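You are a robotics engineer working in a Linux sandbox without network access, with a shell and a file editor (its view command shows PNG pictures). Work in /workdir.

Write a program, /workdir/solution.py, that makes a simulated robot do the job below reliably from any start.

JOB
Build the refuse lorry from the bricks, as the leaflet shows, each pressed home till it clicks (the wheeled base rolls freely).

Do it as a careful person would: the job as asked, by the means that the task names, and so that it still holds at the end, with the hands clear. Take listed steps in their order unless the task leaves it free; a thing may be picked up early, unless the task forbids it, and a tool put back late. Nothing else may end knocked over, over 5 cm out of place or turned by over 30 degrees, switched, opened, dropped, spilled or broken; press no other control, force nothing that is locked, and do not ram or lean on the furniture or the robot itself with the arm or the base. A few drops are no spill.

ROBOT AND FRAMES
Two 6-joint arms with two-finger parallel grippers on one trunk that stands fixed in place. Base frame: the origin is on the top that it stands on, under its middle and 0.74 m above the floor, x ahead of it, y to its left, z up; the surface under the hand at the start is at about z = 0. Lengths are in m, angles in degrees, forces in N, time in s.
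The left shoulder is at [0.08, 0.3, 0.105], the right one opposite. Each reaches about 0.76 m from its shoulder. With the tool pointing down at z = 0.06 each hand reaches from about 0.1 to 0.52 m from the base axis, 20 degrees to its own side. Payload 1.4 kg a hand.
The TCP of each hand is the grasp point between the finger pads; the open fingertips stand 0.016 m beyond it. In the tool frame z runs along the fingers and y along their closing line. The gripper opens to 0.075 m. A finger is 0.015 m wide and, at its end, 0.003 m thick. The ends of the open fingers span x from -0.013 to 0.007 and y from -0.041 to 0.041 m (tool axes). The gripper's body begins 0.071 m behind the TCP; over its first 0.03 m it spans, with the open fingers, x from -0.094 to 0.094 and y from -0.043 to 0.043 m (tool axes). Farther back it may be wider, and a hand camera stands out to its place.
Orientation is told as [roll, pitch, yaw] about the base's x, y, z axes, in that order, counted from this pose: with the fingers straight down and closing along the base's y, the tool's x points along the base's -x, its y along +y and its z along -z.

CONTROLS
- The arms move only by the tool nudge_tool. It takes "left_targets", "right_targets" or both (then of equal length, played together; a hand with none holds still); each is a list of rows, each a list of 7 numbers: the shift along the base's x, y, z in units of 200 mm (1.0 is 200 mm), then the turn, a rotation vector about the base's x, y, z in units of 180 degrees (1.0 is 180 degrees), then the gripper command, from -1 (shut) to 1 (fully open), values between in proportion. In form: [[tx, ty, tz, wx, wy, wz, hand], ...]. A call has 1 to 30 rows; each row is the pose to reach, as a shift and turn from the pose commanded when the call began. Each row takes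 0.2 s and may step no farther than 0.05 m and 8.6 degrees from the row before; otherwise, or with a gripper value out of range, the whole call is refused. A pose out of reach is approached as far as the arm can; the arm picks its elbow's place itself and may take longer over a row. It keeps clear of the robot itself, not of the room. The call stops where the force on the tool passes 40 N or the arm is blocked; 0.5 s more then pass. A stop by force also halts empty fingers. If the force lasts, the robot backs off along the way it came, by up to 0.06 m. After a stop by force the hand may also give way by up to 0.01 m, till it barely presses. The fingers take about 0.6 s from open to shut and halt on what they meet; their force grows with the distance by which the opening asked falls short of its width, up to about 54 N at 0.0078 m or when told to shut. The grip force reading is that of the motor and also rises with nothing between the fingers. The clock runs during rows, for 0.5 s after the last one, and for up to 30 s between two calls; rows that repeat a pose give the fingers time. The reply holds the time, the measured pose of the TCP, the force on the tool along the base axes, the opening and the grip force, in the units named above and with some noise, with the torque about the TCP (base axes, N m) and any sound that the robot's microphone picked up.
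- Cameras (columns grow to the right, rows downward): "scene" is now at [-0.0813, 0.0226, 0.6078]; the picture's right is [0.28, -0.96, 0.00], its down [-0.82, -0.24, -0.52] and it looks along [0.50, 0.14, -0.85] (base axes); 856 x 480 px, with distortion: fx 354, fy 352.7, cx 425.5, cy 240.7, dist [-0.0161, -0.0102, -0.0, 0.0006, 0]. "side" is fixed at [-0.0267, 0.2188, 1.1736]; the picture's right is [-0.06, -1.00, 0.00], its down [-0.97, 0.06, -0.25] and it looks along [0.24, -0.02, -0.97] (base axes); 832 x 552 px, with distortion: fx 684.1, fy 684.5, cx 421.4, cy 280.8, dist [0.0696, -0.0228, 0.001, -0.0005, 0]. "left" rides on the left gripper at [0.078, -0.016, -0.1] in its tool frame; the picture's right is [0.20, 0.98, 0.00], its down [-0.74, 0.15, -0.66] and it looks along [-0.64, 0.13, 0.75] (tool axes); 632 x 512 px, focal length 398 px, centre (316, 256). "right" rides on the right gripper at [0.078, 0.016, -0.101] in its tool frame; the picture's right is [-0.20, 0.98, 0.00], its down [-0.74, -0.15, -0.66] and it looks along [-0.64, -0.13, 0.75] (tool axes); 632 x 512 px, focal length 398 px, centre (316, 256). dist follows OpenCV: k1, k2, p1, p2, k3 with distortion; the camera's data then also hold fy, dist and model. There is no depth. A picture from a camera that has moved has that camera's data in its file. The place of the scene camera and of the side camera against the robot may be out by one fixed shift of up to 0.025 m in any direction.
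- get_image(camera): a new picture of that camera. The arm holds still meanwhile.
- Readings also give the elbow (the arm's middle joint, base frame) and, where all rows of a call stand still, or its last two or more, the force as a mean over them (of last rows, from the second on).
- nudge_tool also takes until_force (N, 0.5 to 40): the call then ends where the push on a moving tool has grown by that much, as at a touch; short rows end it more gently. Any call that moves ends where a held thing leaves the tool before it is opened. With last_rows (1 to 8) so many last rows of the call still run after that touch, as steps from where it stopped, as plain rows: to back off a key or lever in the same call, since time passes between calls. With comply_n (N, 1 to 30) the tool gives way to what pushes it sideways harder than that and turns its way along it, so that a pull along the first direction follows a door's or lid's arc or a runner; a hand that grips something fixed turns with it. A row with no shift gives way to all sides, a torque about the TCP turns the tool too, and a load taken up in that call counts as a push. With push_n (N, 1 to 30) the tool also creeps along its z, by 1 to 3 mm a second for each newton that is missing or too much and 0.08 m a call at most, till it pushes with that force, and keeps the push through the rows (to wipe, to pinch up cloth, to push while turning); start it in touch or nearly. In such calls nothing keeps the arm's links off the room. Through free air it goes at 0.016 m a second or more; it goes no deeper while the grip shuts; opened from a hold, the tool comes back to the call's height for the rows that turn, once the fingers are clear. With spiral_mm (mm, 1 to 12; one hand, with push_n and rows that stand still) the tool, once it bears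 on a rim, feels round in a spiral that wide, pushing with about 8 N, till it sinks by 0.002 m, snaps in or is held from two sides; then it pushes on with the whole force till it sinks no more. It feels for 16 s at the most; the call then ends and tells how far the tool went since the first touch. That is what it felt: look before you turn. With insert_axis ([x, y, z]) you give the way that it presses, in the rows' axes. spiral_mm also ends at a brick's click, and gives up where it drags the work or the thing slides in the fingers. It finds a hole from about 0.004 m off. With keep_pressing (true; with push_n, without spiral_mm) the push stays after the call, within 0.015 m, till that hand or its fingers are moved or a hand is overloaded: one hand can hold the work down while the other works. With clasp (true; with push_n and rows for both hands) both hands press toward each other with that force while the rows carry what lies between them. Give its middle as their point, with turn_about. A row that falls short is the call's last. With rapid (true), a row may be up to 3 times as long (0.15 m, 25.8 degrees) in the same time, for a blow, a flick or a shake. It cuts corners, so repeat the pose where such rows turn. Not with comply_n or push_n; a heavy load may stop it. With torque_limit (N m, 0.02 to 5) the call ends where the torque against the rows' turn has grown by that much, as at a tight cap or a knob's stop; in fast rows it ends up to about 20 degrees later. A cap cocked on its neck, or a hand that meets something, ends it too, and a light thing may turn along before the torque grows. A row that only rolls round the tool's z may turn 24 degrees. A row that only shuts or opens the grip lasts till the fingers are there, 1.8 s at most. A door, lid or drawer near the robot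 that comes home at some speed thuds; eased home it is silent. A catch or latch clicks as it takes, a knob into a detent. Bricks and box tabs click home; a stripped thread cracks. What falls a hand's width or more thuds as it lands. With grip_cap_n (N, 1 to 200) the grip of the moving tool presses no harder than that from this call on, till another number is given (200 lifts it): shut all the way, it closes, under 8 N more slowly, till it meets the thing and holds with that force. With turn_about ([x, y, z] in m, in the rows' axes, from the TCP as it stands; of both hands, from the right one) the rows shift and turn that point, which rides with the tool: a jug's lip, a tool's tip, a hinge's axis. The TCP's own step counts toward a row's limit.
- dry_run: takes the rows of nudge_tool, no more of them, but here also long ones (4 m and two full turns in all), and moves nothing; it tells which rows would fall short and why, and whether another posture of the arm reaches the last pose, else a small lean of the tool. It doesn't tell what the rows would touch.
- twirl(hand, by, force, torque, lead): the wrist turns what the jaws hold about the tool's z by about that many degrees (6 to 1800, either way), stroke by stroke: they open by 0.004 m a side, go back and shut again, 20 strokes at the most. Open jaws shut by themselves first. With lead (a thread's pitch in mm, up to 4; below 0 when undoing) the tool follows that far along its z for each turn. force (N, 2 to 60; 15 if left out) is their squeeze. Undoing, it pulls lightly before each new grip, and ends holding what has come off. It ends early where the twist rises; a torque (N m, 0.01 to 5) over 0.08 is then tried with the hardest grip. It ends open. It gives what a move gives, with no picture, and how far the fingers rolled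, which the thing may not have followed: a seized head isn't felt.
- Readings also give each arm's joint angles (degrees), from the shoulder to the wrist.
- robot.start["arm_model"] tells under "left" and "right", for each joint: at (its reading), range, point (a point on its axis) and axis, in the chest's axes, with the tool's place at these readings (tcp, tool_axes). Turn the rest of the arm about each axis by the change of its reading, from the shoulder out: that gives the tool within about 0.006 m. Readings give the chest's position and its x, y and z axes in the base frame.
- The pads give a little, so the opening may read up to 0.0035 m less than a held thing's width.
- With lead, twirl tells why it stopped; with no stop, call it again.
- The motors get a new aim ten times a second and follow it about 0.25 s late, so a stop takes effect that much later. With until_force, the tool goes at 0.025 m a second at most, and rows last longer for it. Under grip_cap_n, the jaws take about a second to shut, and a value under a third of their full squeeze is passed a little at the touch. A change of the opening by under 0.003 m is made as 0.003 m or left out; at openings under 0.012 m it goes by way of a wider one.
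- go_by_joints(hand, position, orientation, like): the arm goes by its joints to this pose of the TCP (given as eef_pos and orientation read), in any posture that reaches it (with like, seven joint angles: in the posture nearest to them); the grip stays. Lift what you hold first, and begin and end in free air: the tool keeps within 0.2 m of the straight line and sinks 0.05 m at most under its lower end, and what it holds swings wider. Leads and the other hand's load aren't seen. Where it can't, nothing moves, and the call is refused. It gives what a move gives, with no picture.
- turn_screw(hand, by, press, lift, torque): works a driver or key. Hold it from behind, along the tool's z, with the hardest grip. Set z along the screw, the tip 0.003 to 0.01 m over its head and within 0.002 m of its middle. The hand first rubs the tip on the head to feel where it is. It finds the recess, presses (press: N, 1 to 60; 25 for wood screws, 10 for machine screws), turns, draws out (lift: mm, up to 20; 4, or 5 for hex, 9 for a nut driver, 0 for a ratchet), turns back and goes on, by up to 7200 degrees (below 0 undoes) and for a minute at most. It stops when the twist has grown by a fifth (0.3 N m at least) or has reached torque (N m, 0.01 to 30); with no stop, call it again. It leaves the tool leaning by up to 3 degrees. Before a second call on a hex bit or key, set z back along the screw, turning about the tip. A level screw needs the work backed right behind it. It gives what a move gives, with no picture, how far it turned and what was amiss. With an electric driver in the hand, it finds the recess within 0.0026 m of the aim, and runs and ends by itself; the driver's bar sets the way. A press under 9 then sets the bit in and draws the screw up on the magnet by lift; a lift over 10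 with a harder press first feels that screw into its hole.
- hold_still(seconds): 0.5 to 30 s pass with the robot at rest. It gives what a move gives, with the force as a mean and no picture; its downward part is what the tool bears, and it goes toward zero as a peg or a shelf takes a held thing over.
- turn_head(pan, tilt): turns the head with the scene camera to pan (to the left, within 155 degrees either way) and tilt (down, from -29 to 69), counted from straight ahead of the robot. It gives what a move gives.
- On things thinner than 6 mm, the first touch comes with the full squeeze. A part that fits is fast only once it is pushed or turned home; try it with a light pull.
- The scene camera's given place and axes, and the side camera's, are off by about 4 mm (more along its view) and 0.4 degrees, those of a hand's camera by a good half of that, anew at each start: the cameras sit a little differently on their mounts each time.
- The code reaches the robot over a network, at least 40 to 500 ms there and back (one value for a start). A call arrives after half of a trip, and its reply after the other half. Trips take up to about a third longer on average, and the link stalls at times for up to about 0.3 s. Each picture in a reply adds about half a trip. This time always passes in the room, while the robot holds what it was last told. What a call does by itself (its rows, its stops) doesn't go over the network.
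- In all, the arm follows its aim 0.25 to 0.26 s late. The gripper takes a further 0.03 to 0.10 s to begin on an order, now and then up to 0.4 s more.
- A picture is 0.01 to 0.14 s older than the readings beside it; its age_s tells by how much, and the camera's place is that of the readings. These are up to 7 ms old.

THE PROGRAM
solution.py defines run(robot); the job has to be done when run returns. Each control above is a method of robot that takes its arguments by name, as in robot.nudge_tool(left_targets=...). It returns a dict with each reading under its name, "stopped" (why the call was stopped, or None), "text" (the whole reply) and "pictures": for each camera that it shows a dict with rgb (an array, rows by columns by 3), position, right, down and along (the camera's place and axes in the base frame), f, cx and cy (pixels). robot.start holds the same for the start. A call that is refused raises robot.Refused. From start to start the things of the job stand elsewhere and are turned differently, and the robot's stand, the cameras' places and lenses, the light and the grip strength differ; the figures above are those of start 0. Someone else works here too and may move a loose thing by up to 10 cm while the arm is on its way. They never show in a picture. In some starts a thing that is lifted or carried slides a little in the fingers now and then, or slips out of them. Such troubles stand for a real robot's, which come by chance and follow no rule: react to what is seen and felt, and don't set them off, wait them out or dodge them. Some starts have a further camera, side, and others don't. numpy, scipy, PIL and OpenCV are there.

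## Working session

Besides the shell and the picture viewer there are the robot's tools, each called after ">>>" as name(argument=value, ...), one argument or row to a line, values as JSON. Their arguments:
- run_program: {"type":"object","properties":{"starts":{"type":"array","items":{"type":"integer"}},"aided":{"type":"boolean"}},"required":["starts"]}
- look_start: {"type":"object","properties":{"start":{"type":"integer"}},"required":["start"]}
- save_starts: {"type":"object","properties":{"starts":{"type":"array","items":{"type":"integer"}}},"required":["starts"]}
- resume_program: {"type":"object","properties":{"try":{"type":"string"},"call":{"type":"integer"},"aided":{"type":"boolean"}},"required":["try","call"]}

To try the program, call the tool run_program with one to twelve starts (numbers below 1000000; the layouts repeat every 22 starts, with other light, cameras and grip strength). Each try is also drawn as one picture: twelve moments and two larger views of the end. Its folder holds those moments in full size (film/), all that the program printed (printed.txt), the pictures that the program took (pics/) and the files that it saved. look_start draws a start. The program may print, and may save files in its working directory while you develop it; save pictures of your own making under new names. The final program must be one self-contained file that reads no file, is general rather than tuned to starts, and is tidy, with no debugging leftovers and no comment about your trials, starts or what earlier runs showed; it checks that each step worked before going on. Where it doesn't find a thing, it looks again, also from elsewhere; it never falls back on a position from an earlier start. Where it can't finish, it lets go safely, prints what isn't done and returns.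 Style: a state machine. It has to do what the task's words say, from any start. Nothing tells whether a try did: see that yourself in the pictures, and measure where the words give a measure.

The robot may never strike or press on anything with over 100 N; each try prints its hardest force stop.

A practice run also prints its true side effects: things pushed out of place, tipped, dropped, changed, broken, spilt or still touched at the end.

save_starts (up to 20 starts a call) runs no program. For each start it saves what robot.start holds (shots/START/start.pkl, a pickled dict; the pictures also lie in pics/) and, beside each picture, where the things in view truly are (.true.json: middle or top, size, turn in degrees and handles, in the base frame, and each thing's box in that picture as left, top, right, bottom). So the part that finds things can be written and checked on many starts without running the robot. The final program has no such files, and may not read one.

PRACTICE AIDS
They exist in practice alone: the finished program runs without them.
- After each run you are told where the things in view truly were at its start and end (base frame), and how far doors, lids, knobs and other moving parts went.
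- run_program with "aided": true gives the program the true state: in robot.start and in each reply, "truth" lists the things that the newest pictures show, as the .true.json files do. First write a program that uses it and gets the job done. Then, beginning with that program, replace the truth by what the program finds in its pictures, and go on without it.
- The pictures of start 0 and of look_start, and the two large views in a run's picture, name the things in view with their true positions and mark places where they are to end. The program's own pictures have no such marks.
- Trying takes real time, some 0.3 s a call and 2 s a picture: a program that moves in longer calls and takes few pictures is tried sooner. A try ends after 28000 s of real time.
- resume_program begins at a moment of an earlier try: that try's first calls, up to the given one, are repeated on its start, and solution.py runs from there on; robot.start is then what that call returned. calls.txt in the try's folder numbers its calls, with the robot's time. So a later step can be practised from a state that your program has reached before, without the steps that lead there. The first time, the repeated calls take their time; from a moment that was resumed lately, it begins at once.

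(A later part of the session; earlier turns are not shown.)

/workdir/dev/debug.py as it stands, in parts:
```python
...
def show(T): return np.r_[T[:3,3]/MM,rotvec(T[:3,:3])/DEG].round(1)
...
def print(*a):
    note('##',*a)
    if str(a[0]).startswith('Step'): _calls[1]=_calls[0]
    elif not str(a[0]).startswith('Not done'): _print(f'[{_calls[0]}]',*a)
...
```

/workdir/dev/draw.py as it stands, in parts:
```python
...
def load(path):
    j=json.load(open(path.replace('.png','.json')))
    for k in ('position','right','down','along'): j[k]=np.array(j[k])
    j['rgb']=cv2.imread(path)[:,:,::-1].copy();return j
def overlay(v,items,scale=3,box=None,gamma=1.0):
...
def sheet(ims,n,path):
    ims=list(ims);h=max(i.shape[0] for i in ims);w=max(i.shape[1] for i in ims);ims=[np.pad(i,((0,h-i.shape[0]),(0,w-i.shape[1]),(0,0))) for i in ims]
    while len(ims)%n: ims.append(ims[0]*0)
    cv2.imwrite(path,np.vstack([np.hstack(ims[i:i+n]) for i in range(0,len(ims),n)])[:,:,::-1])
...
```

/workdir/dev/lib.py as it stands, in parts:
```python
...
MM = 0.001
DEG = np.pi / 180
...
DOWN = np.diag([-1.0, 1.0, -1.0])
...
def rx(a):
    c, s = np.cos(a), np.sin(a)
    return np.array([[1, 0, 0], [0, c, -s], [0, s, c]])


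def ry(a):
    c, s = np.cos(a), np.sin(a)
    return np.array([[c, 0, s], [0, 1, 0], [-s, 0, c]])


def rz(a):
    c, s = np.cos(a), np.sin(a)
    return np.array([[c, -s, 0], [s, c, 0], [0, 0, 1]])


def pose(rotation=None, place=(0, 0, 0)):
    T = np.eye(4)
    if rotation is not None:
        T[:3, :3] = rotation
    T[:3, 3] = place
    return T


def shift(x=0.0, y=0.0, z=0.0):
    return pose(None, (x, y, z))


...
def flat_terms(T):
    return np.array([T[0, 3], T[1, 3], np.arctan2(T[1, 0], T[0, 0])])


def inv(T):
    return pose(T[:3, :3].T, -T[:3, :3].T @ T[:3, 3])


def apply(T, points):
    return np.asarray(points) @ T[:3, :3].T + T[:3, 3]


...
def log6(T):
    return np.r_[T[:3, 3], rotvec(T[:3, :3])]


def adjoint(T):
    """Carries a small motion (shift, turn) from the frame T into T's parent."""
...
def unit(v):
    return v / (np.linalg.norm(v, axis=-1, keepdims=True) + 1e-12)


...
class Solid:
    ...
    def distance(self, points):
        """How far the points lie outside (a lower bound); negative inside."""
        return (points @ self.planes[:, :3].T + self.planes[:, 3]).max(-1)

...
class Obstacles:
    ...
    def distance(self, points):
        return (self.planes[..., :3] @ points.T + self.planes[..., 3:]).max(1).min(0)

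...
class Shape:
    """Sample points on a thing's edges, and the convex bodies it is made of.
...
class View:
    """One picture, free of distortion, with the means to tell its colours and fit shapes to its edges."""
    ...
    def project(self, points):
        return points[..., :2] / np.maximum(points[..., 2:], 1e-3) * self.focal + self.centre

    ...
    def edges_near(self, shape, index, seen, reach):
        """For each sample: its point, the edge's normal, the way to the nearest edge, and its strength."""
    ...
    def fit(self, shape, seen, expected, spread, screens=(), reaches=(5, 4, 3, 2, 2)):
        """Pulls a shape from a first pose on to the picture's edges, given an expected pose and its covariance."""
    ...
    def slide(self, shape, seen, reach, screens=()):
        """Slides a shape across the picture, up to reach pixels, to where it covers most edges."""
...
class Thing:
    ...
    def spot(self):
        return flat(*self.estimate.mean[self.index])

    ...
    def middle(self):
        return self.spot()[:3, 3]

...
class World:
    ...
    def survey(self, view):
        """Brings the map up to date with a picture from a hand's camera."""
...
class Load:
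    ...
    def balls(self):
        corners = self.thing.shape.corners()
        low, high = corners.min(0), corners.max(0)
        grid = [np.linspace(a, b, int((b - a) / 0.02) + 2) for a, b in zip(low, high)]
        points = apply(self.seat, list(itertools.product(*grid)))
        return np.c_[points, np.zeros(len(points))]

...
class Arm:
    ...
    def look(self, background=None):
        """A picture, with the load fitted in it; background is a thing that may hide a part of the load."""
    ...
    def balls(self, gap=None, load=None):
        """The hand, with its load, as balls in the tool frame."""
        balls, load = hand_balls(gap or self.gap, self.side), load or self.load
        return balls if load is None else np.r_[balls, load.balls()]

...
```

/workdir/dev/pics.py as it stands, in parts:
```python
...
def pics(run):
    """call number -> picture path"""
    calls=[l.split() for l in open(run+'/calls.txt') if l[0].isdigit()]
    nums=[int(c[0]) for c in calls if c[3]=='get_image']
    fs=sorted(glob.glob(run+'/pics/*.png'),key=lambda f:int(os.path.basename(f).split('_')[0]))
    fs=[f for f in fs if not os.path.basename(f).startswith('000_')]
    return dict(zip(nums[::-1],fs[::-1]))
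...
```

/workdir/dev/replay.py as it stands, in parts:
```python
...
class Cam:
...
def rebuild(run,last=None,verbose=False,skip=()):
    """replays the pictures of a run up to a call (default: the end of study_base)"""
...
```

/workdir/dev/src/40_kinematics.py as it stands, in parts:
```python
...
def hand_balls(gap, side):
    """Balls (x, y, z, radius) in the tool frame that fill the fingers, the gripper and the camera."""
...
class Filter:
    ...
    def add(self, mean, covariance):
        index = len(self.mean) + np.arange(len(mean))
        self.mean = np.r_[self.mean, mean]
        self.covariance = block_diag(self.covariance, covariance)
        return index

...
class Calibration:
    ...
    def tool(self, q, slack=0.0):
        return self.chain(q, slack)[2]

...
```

```bash
cd /workdir && cat > /tmp/a2.py <<'E'
import sys;sys.path.insert(0,'/workdir/dev')
from replay import *
run='runs/027_start12'
w,L,R,views=rebuild(run);P=pics(run);ims=[]
leaf=w.room.fixtures[-1];print(leaf.corners)
for n in (167,169,178):
    R.robot=Cam(load(P[n]));v=R.look();w.survey(v);im=v.rgb.copy()
    c=leaf.corners
    for a,b in ((c[0],c[1]),(c[0],c[2]),(c[1],c[3])):
        p=apply(inv(v.camera),a+np.outer(np.linspace(0,1,200),b-a));p=p[p[:,2]>.02]
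        for x in v.project(p): cv2.circle(im,tuple(int(i) for i in x),1,(255,0,0),-1)
    ims.append(im)
    th=min(w.things,key=lambda t:np.linalg.norm(t.middle()-[.425,-.191,0]));print(th.kind.name,flat_terms(th.spot()))
    T=R.tool();balls=hand_balls(.075,'right');B=apply(T,balls[:,:3]);d=leaf.distance(B)-balls[:,3];i=d.argmin();print(n,T[:3,3],d.min(),balls[i])
    T=shift(z=0.0175-T[2,3])@T;B=apply(T,balls[:,:3]);d=leaf.distance(B)-balls[:,3];i=d.argmin();print('  down',d.min(),balls[i])
sheet(ims,3,'dev/t.png')
E
python3 /tmp/a2.py; awk '{n=substr($1,2)+0} n>=197&&n<=215' runs/027_start12/notes.txt | cut -c1-140 | head -8
```

```text
[[ 0.51 -0.38  0.  ]
 [ 0.49  0.06  0.  ]
 [ 0.66 -0.38  0.26]
 [ 0.64  0.06  0.26]
 [ 0.81 -0.37  0.26]
 [ 0.79  0.07  0.26]
 [ 0.81 -0.37  0.  ]
 [ 0.79  0.07  0.  ]]
black plate [ 0.43 -0.19  2.17]
167 [ 0.42 -0.2   0.08] 0.04926203578206968 [-0.07 -0.05 -0.06  0.01]
  down 0.01703976426534788 [-0.07 -0.05 -0.06  0.01]
black plate [ 0.43 -0.19  2.17]
169 [ 0.42 -0.19  0.04] 0.026989668326069097 [-0.07 -0.05 -0.06  0.01]
  down 0.017269753598017648 [-0.07 -0.05 -0.06  0.01]
black plate [ 0.43 -0.19  2.17]
178 [ 0.42 -0.19  0.04] 0.02659887047065125 [-0.07 -0.05 -0.06  0.01]
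  down 0.016971401721851756 [-0.07 -0.05 -0.06  0.01]
[197] > decide 17
[197] > reach 17 right black plate [  0.43  -0.19 123.98] tilt 0 w 0.064 to None
[199] > grip 17
[201] poised [ 0.4  1.8 -1.4  0.2 -0.2 -0. ]
[204] trimmed [-0.3 -0.2 -1.9  0.4 -0.3  0.2]
[205] down [ 1.6  0.3 -1.4  0.3  0.   0.2] [-0.9  0.7  3.9]
[208] held 0.0623 0.65 [-1.  -1.8 -1.7  1.1 -0.5  0. ]
[208] > bring 17
```

View /workdir/dev/t.png

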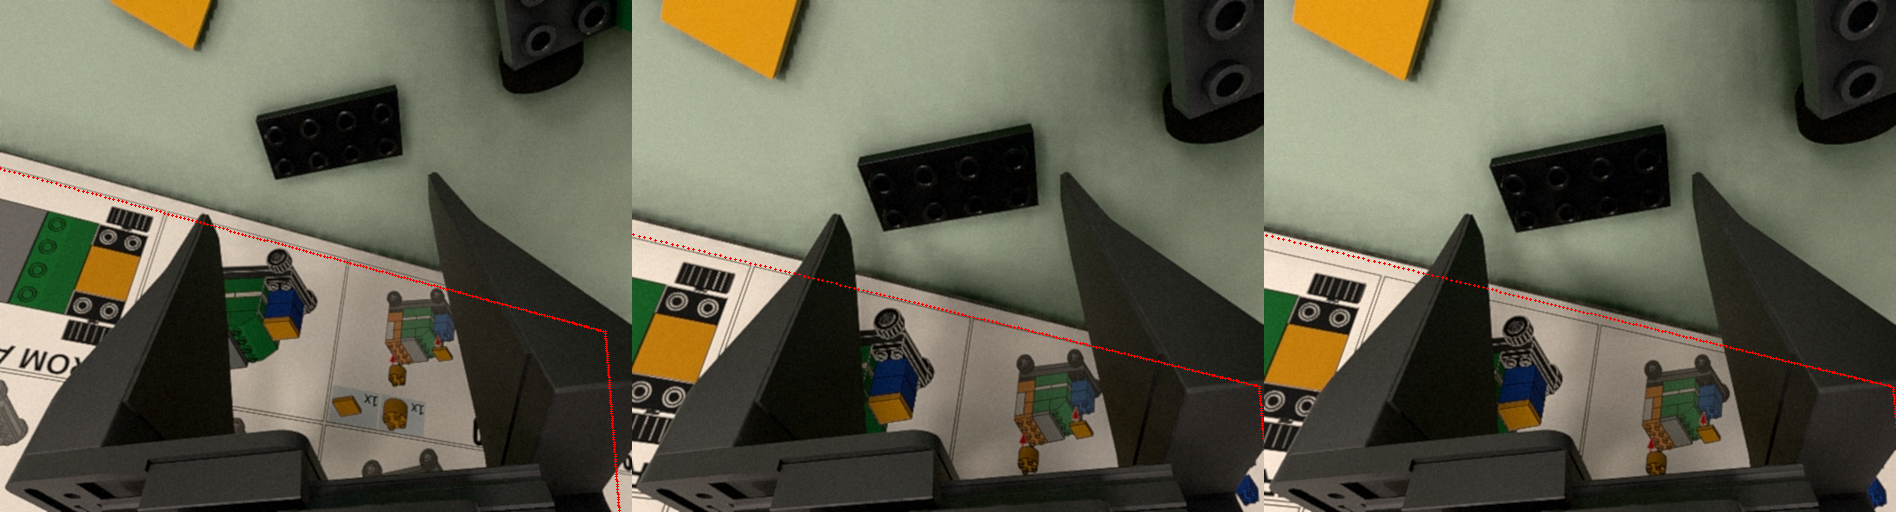

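```bash
cd /workdir && cat > /tmp/a3.py <<'E'
import sys;sys.path.insert(0,'/workdir/dev')
from replay import *
ims=[]
for s,side in ((0,'left'),(3,'left'),(9,'right')):
    S=pickle.load(open(f'shots/{s}/start.pkl','rb'));v=View(S['pictures'][side])
    roll,pitch,yaw=np.array(S[side+'_orientation'])*DEG
    mount=inv(pose(rz(yaw)@ry(pitch)@rx(roll)@DOWN,S[side+'_eef_pos']))@v.camera;print(show(mount),S[side+'_finger_gap'])
    for sg in(-1,1):
        P=np.array([(7,0,16),(7,3,16),(-7.5,0,16),(7,0.5,-15),(7,7,-15),(-31,1,-15)])*[MM,sg*MM,MM]+[0,sg*.0375,0]
        p=v.project(apply(inv(mount),P));x,y=(p[0]-[50,25]).astype(int);k=5
        im=cv2.resize((255*(v.rgb[y:y+130,x:x+100]/255.)**.5).astype(np.uint8),None,fx=k,fy=k,interpolation=cv2.INTER_CUBIC)
        for a in p: cv2.circle(im,tuple(((a-[x,y]+.5)*k).astype(int).tolist()),3,(255,0,0),-1)
        ims.append(im)
sheet(ims,4,'dev/t.png')
E
python3 /tmp/a3.py
```

```text
[  78.39  -15.48 -100.49  -34.34  -27.86   74.66] 0.075
[  78.89  -15.69 -100.63  -34.33  -28.03   74.69] 0.0749
[  78.97   14.84 -100.48  -29.62  -36.28   96.84] 0.075
```

View /workdir/dev/t.png

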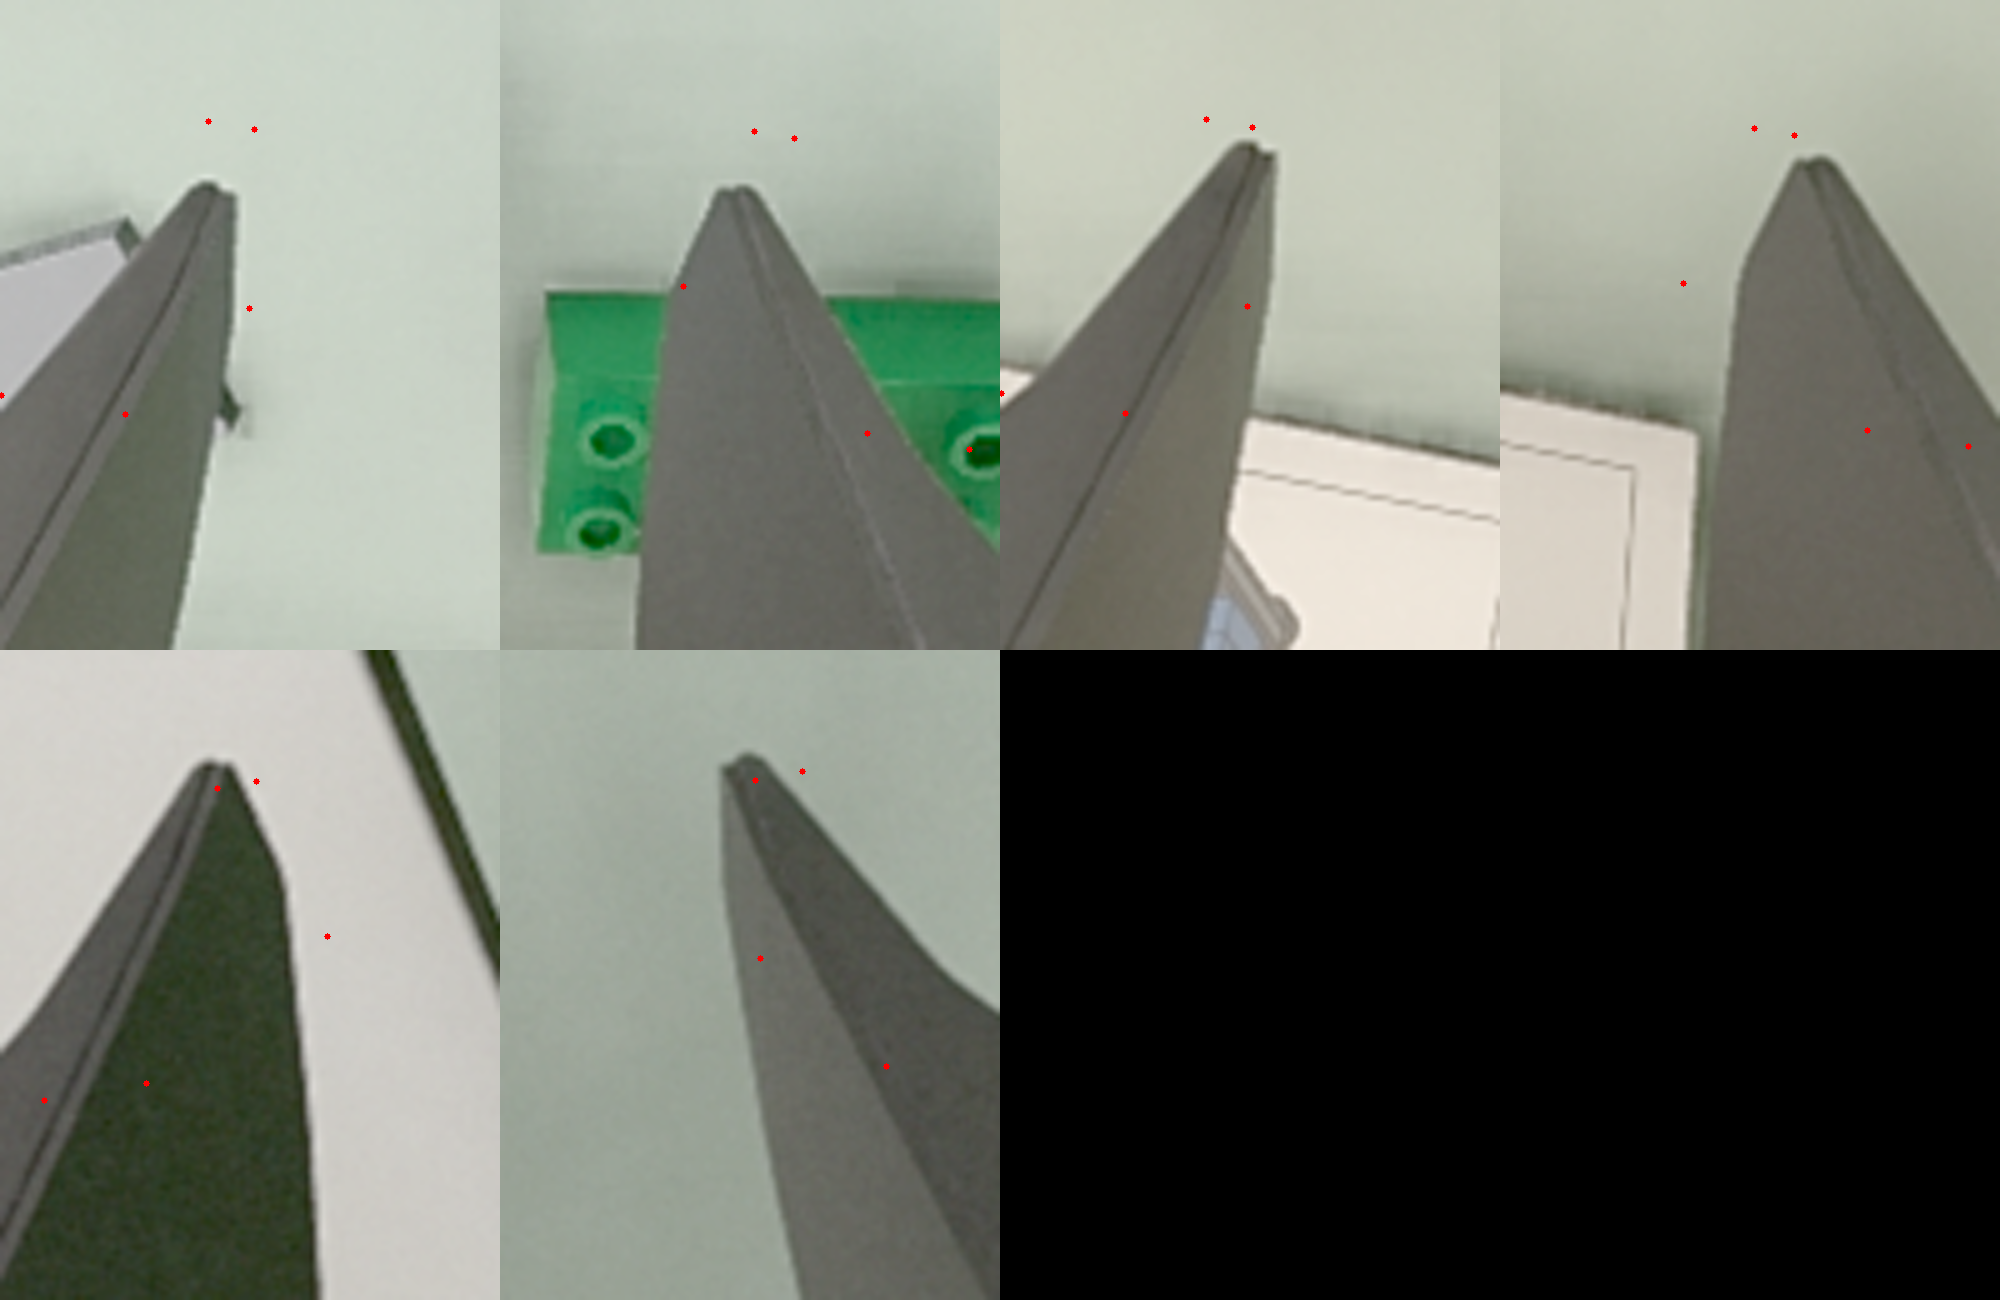

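```bash
cd /workdir && cat > /tmp/a4.py <<'E'
import sys;sys.path.insert(0,'/workdir/dev')
from replay import *
from scipy.optimize import least_squares
data=[]
for s in range(24):
  S=pickle.load(open(f'shots/{s}/start.pkl','rb'))
  for side in('left','right'):
    v=View(S['pictures'][side]);roll,pitch,yaw=np.array(S[side+'_orientation'])*DEG
    data.append([v,inv(inv(pose(rz(yaw)@ry(pitch)@rx(roll)@DOWN,S[side+'_eef_pos']))@v.camera),side])
def shape(P):
    sh=Shape()
    for sg in(-1,1):
        Q=P.reshape(-1,3)*[MM,sg*MM,MM]+[0,sg*.0375,0]
        for a,b,n in zip(Q,Q[1:],(16,2,8,22)): sh.add(a+np.outer((np.arange(n)+.5)/n,b-a),unit(b-a))
    return sh
P0=np.array([(7,6,-5),(7,2.4,16),(7,0,16),(-3,0,16),(-24,.7,-6)],float).ravel();P=P0.copy()
spread=np.diag(np.square([2.5*MM]*3+[.25*DEG]*3))
for it in range(6):
    sh=shape(P);obs=[];errs=[];sc=[]
    for v,e,side in data:
        A=adjoint(inv(e));_,st=v.slide(sh,e,30);st=pose(e[:3,:3],st[:3,3]);f=v.fit(sh,st,e,A@spread@A.T)
        sc.append(f.score)
        if f.score<np.median(sc)-.15: continue
        idx=np.arange(len(sh.points));pts,nor,off,stg=v.edges_near(sh,idx,f.seen,3)
        obs.append((v,f.seen,v.project(pts)+nor*off[:,None],nor,stg));errs.append(log6(e@inv(f.seen)))
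    errs=np.array(errs);print(it,len(obs),np.mean(sc).round(2),errs.mean(0)[:3]/MM,errs.std(0)/([MM]*3+[DEG]*3))
    m=errs.mean(0)
    def res(x):
        s2=shape(x);return np.concatenate([((v.project(apply(seen,s2.points))-px)*nor).sum(1)*stg for v,seen,px,nor,stg in obs]+[(x-P0)*.8])
    P=least_squares(res,P,loss='soft_l1',f_scale=.4).x
    # recentre so that the mean mount error is nil
    R=inv(data[0][1])[:3,:3];d=np.mean([(inv(o[1])[:3,3]) for o in obs],0)-np.mean([inv(e)[:3,3] for _,e,_ in data],0);d[1]=0
    P=(P.reshape(-1,3)-d/MM).ravel();P0=(P0.reshape(-1,3)-d/MM).ravel()
    print(P.reshape(-1,3).round(1).tolist(),d/MM)
sh=shape(P);ims=[]
for (v,e,side) in data[:48]:
    A=adjoint(inv(e));_,st=v.slide(sh,e,30);st=pose(e[:3,:3],st[:3,3]);f=v.fit(sh,st,e,A@spread@A.T);print(side,round(f.score,2),(inv(f.seen)[:3,3]-inv(e)[:3,3])/MM,end=' | ')
    if len(ims)<4: ims.append(overlay(v,[(sh,f.seen)],3,(900,400),.5))
sheet(ims,2,'dev/t.png')
E
python3 /tmp/a4.py
```

```text
0 44 0.72 [-0.17 -0.11 -0.89] [1.27 1.48 2.18 0.03 0.04 0.02]
[[6.4, 6.2, -4.3], [6.3, 2.6, 15.3], [6.4, 0.1, 15.4], [-4.8, -0.0, 15.1], [-24.0, 0.3, -5.9]] [ 0.53  0.   -0.59]
1 44 0.9 [-0.14  0.04 -0.33] [1.32 1.41 2.41 0.03 0.04 0.05]
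[[6.3, 6.2, -4.1], [6.3, 2.6, 15.9], [5.5, 0.1, 15.6], [-5.0, -0.0, 15.3], [-23.9, 0.3, -5.8]] [ 0.06  0.   -0.26]
2 44 0.91 [-0.13 -0.08 -0.09] [1.32 1.41 2.42 0.03 0.03 0.05]
[[6.3, 6.2, -4.1], [6.3, 2.6, 16.0], [5.4, 0.1, 15.7], [-5.1, -0.0, 15.2], [-23.8, 0.3, -5.7]] [-0.01  0.   -0.01]
3 44 0.91 [-0.13 -0.09 -0.08] [1.32 1.41 2.42 0.04 0.03 0.05]
[[6.3, 6.2, -4.1], [6.3, 2.6, 15.9], [5.4, 0.1, 15.7], [-5.1, -0.0, 15.2], [-23.8, 0.3, -5.7]] [0. 0. 0.]
4 44 0.91 [-0.13 -0.09 -0.08] [1.32 1.41 2.42 0.04 0.03 0.05]
[[6.3, 6.2, -4.1], [6.3, 2.6, 15.9], [5.4, 0.1, 15.7], [-5.1, -0.1, 15.2], [-23.8, 0.3, -5.7]] [-0.  0.  0.]
5 44 0.91 [-0.13 -0.09 -0.08] [1.32 1.41 2.42 0.04 0.03 0.05]
[[6.3, 6.2, -4.1], [6.3, 2.6, 15.9], [5.4, 0.1, 15.7], [-5.1, -0.1, 15.2], [-23.8, 0.3, -5.7]] [-0.  0.  0.]
left 0.89 [ 3.6   0.81 -0.37] | right 0.96 [-0.33 -0.11  1.5 ] | left 0.96 [-2.77  0.6   1.6 ] | right 0.97 [-1.05  1.63 -0.76] | left 0.94 [ 4.87 -0.89 -2.56] | right 0.96 [ 3.15  1.62 -1.05] | left 0.94 [-1.41 -2.01  2.46] | right 0.97 [-1.82 -0.76  0.57] | left 0.85 [ 2.26 -2.58 -2.21] | right 0.96 [ 3.36  1.   -1.25] | left 0.96 [-1.75  1.23 -0.55] | right 0.97 [ 0.98  1.9  -4.24] | left 0.96 [-1.24  2.02 -3.35] | right 0.57 [-0.26 -4.29 -0.79] | left 0.96 [-2.19  0.97  2.9 ] | right 0.97 [ 1.99 -0.4  -0.43] | left 0.97 [-0.94  0.9  -1.91] | right 0.57 [-1.41 -3.25 -1.9 ] | left 0.96 [ 0.29 -3.57  0.51] | right 0.96 [-1.49  2.01 -2.48] | left 0.93 [-2.02  0.79  1.56] | right 0.97 [-2.66 -0.22  1.5 ] | left 0.94 [ 0.76 -0.77  0.84] | right 0.97 [-0.82 -1.01  1.88] | left 0.95 [ 2.19 -0.31 -1.33] | right 0.58 [-0.1  -0.84 -1.12] | left 0.94 [-0.77 -1.29  1.42] | right 0.97 [ 1.3   1.18 -0.48] | left 0.96 [ 1.68 -0.34 -3.4 ] | right 0.97 [-1.68 -1.    3.27] | left 0.96 [-3.02  0.58  0.88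] | right 0.93 [ 2.88 -1.5   0.55] | left 0.97 [-1.81  0.28 -0.26] | right 0.97 [ 0.68  1.55 -1.28] | left 0.94 [-1.53  0.37  2.03] | right 0.97 [-0.88 -1.63  0.61] | left 0.9 [ 0.82 -1.7  -0.4 ] | right 0.86 [-0.48 -0.63  2.17] | left 0.95 [-0.9   0.11  2.61] | right 0.95 [-1.27  2.54 -0.57] | left 0.97 [-2.3   0.34  0.25] | right 0.57 [-1.86  0.3  -2.2 ] | left 0.85 [ 4.08 -0.9  -0.65] | right 0.96 [ 4.02 -0.51 -2.72] | left 0.88 [ 1.07 -1.09 -0.73] | right 0.95 [-1.56  0.38  2.14] | left 0.97 [-1.1  -2.85 -0.88] | right 0.95 [ 0.28 -1.32  2.4 ] | 
```

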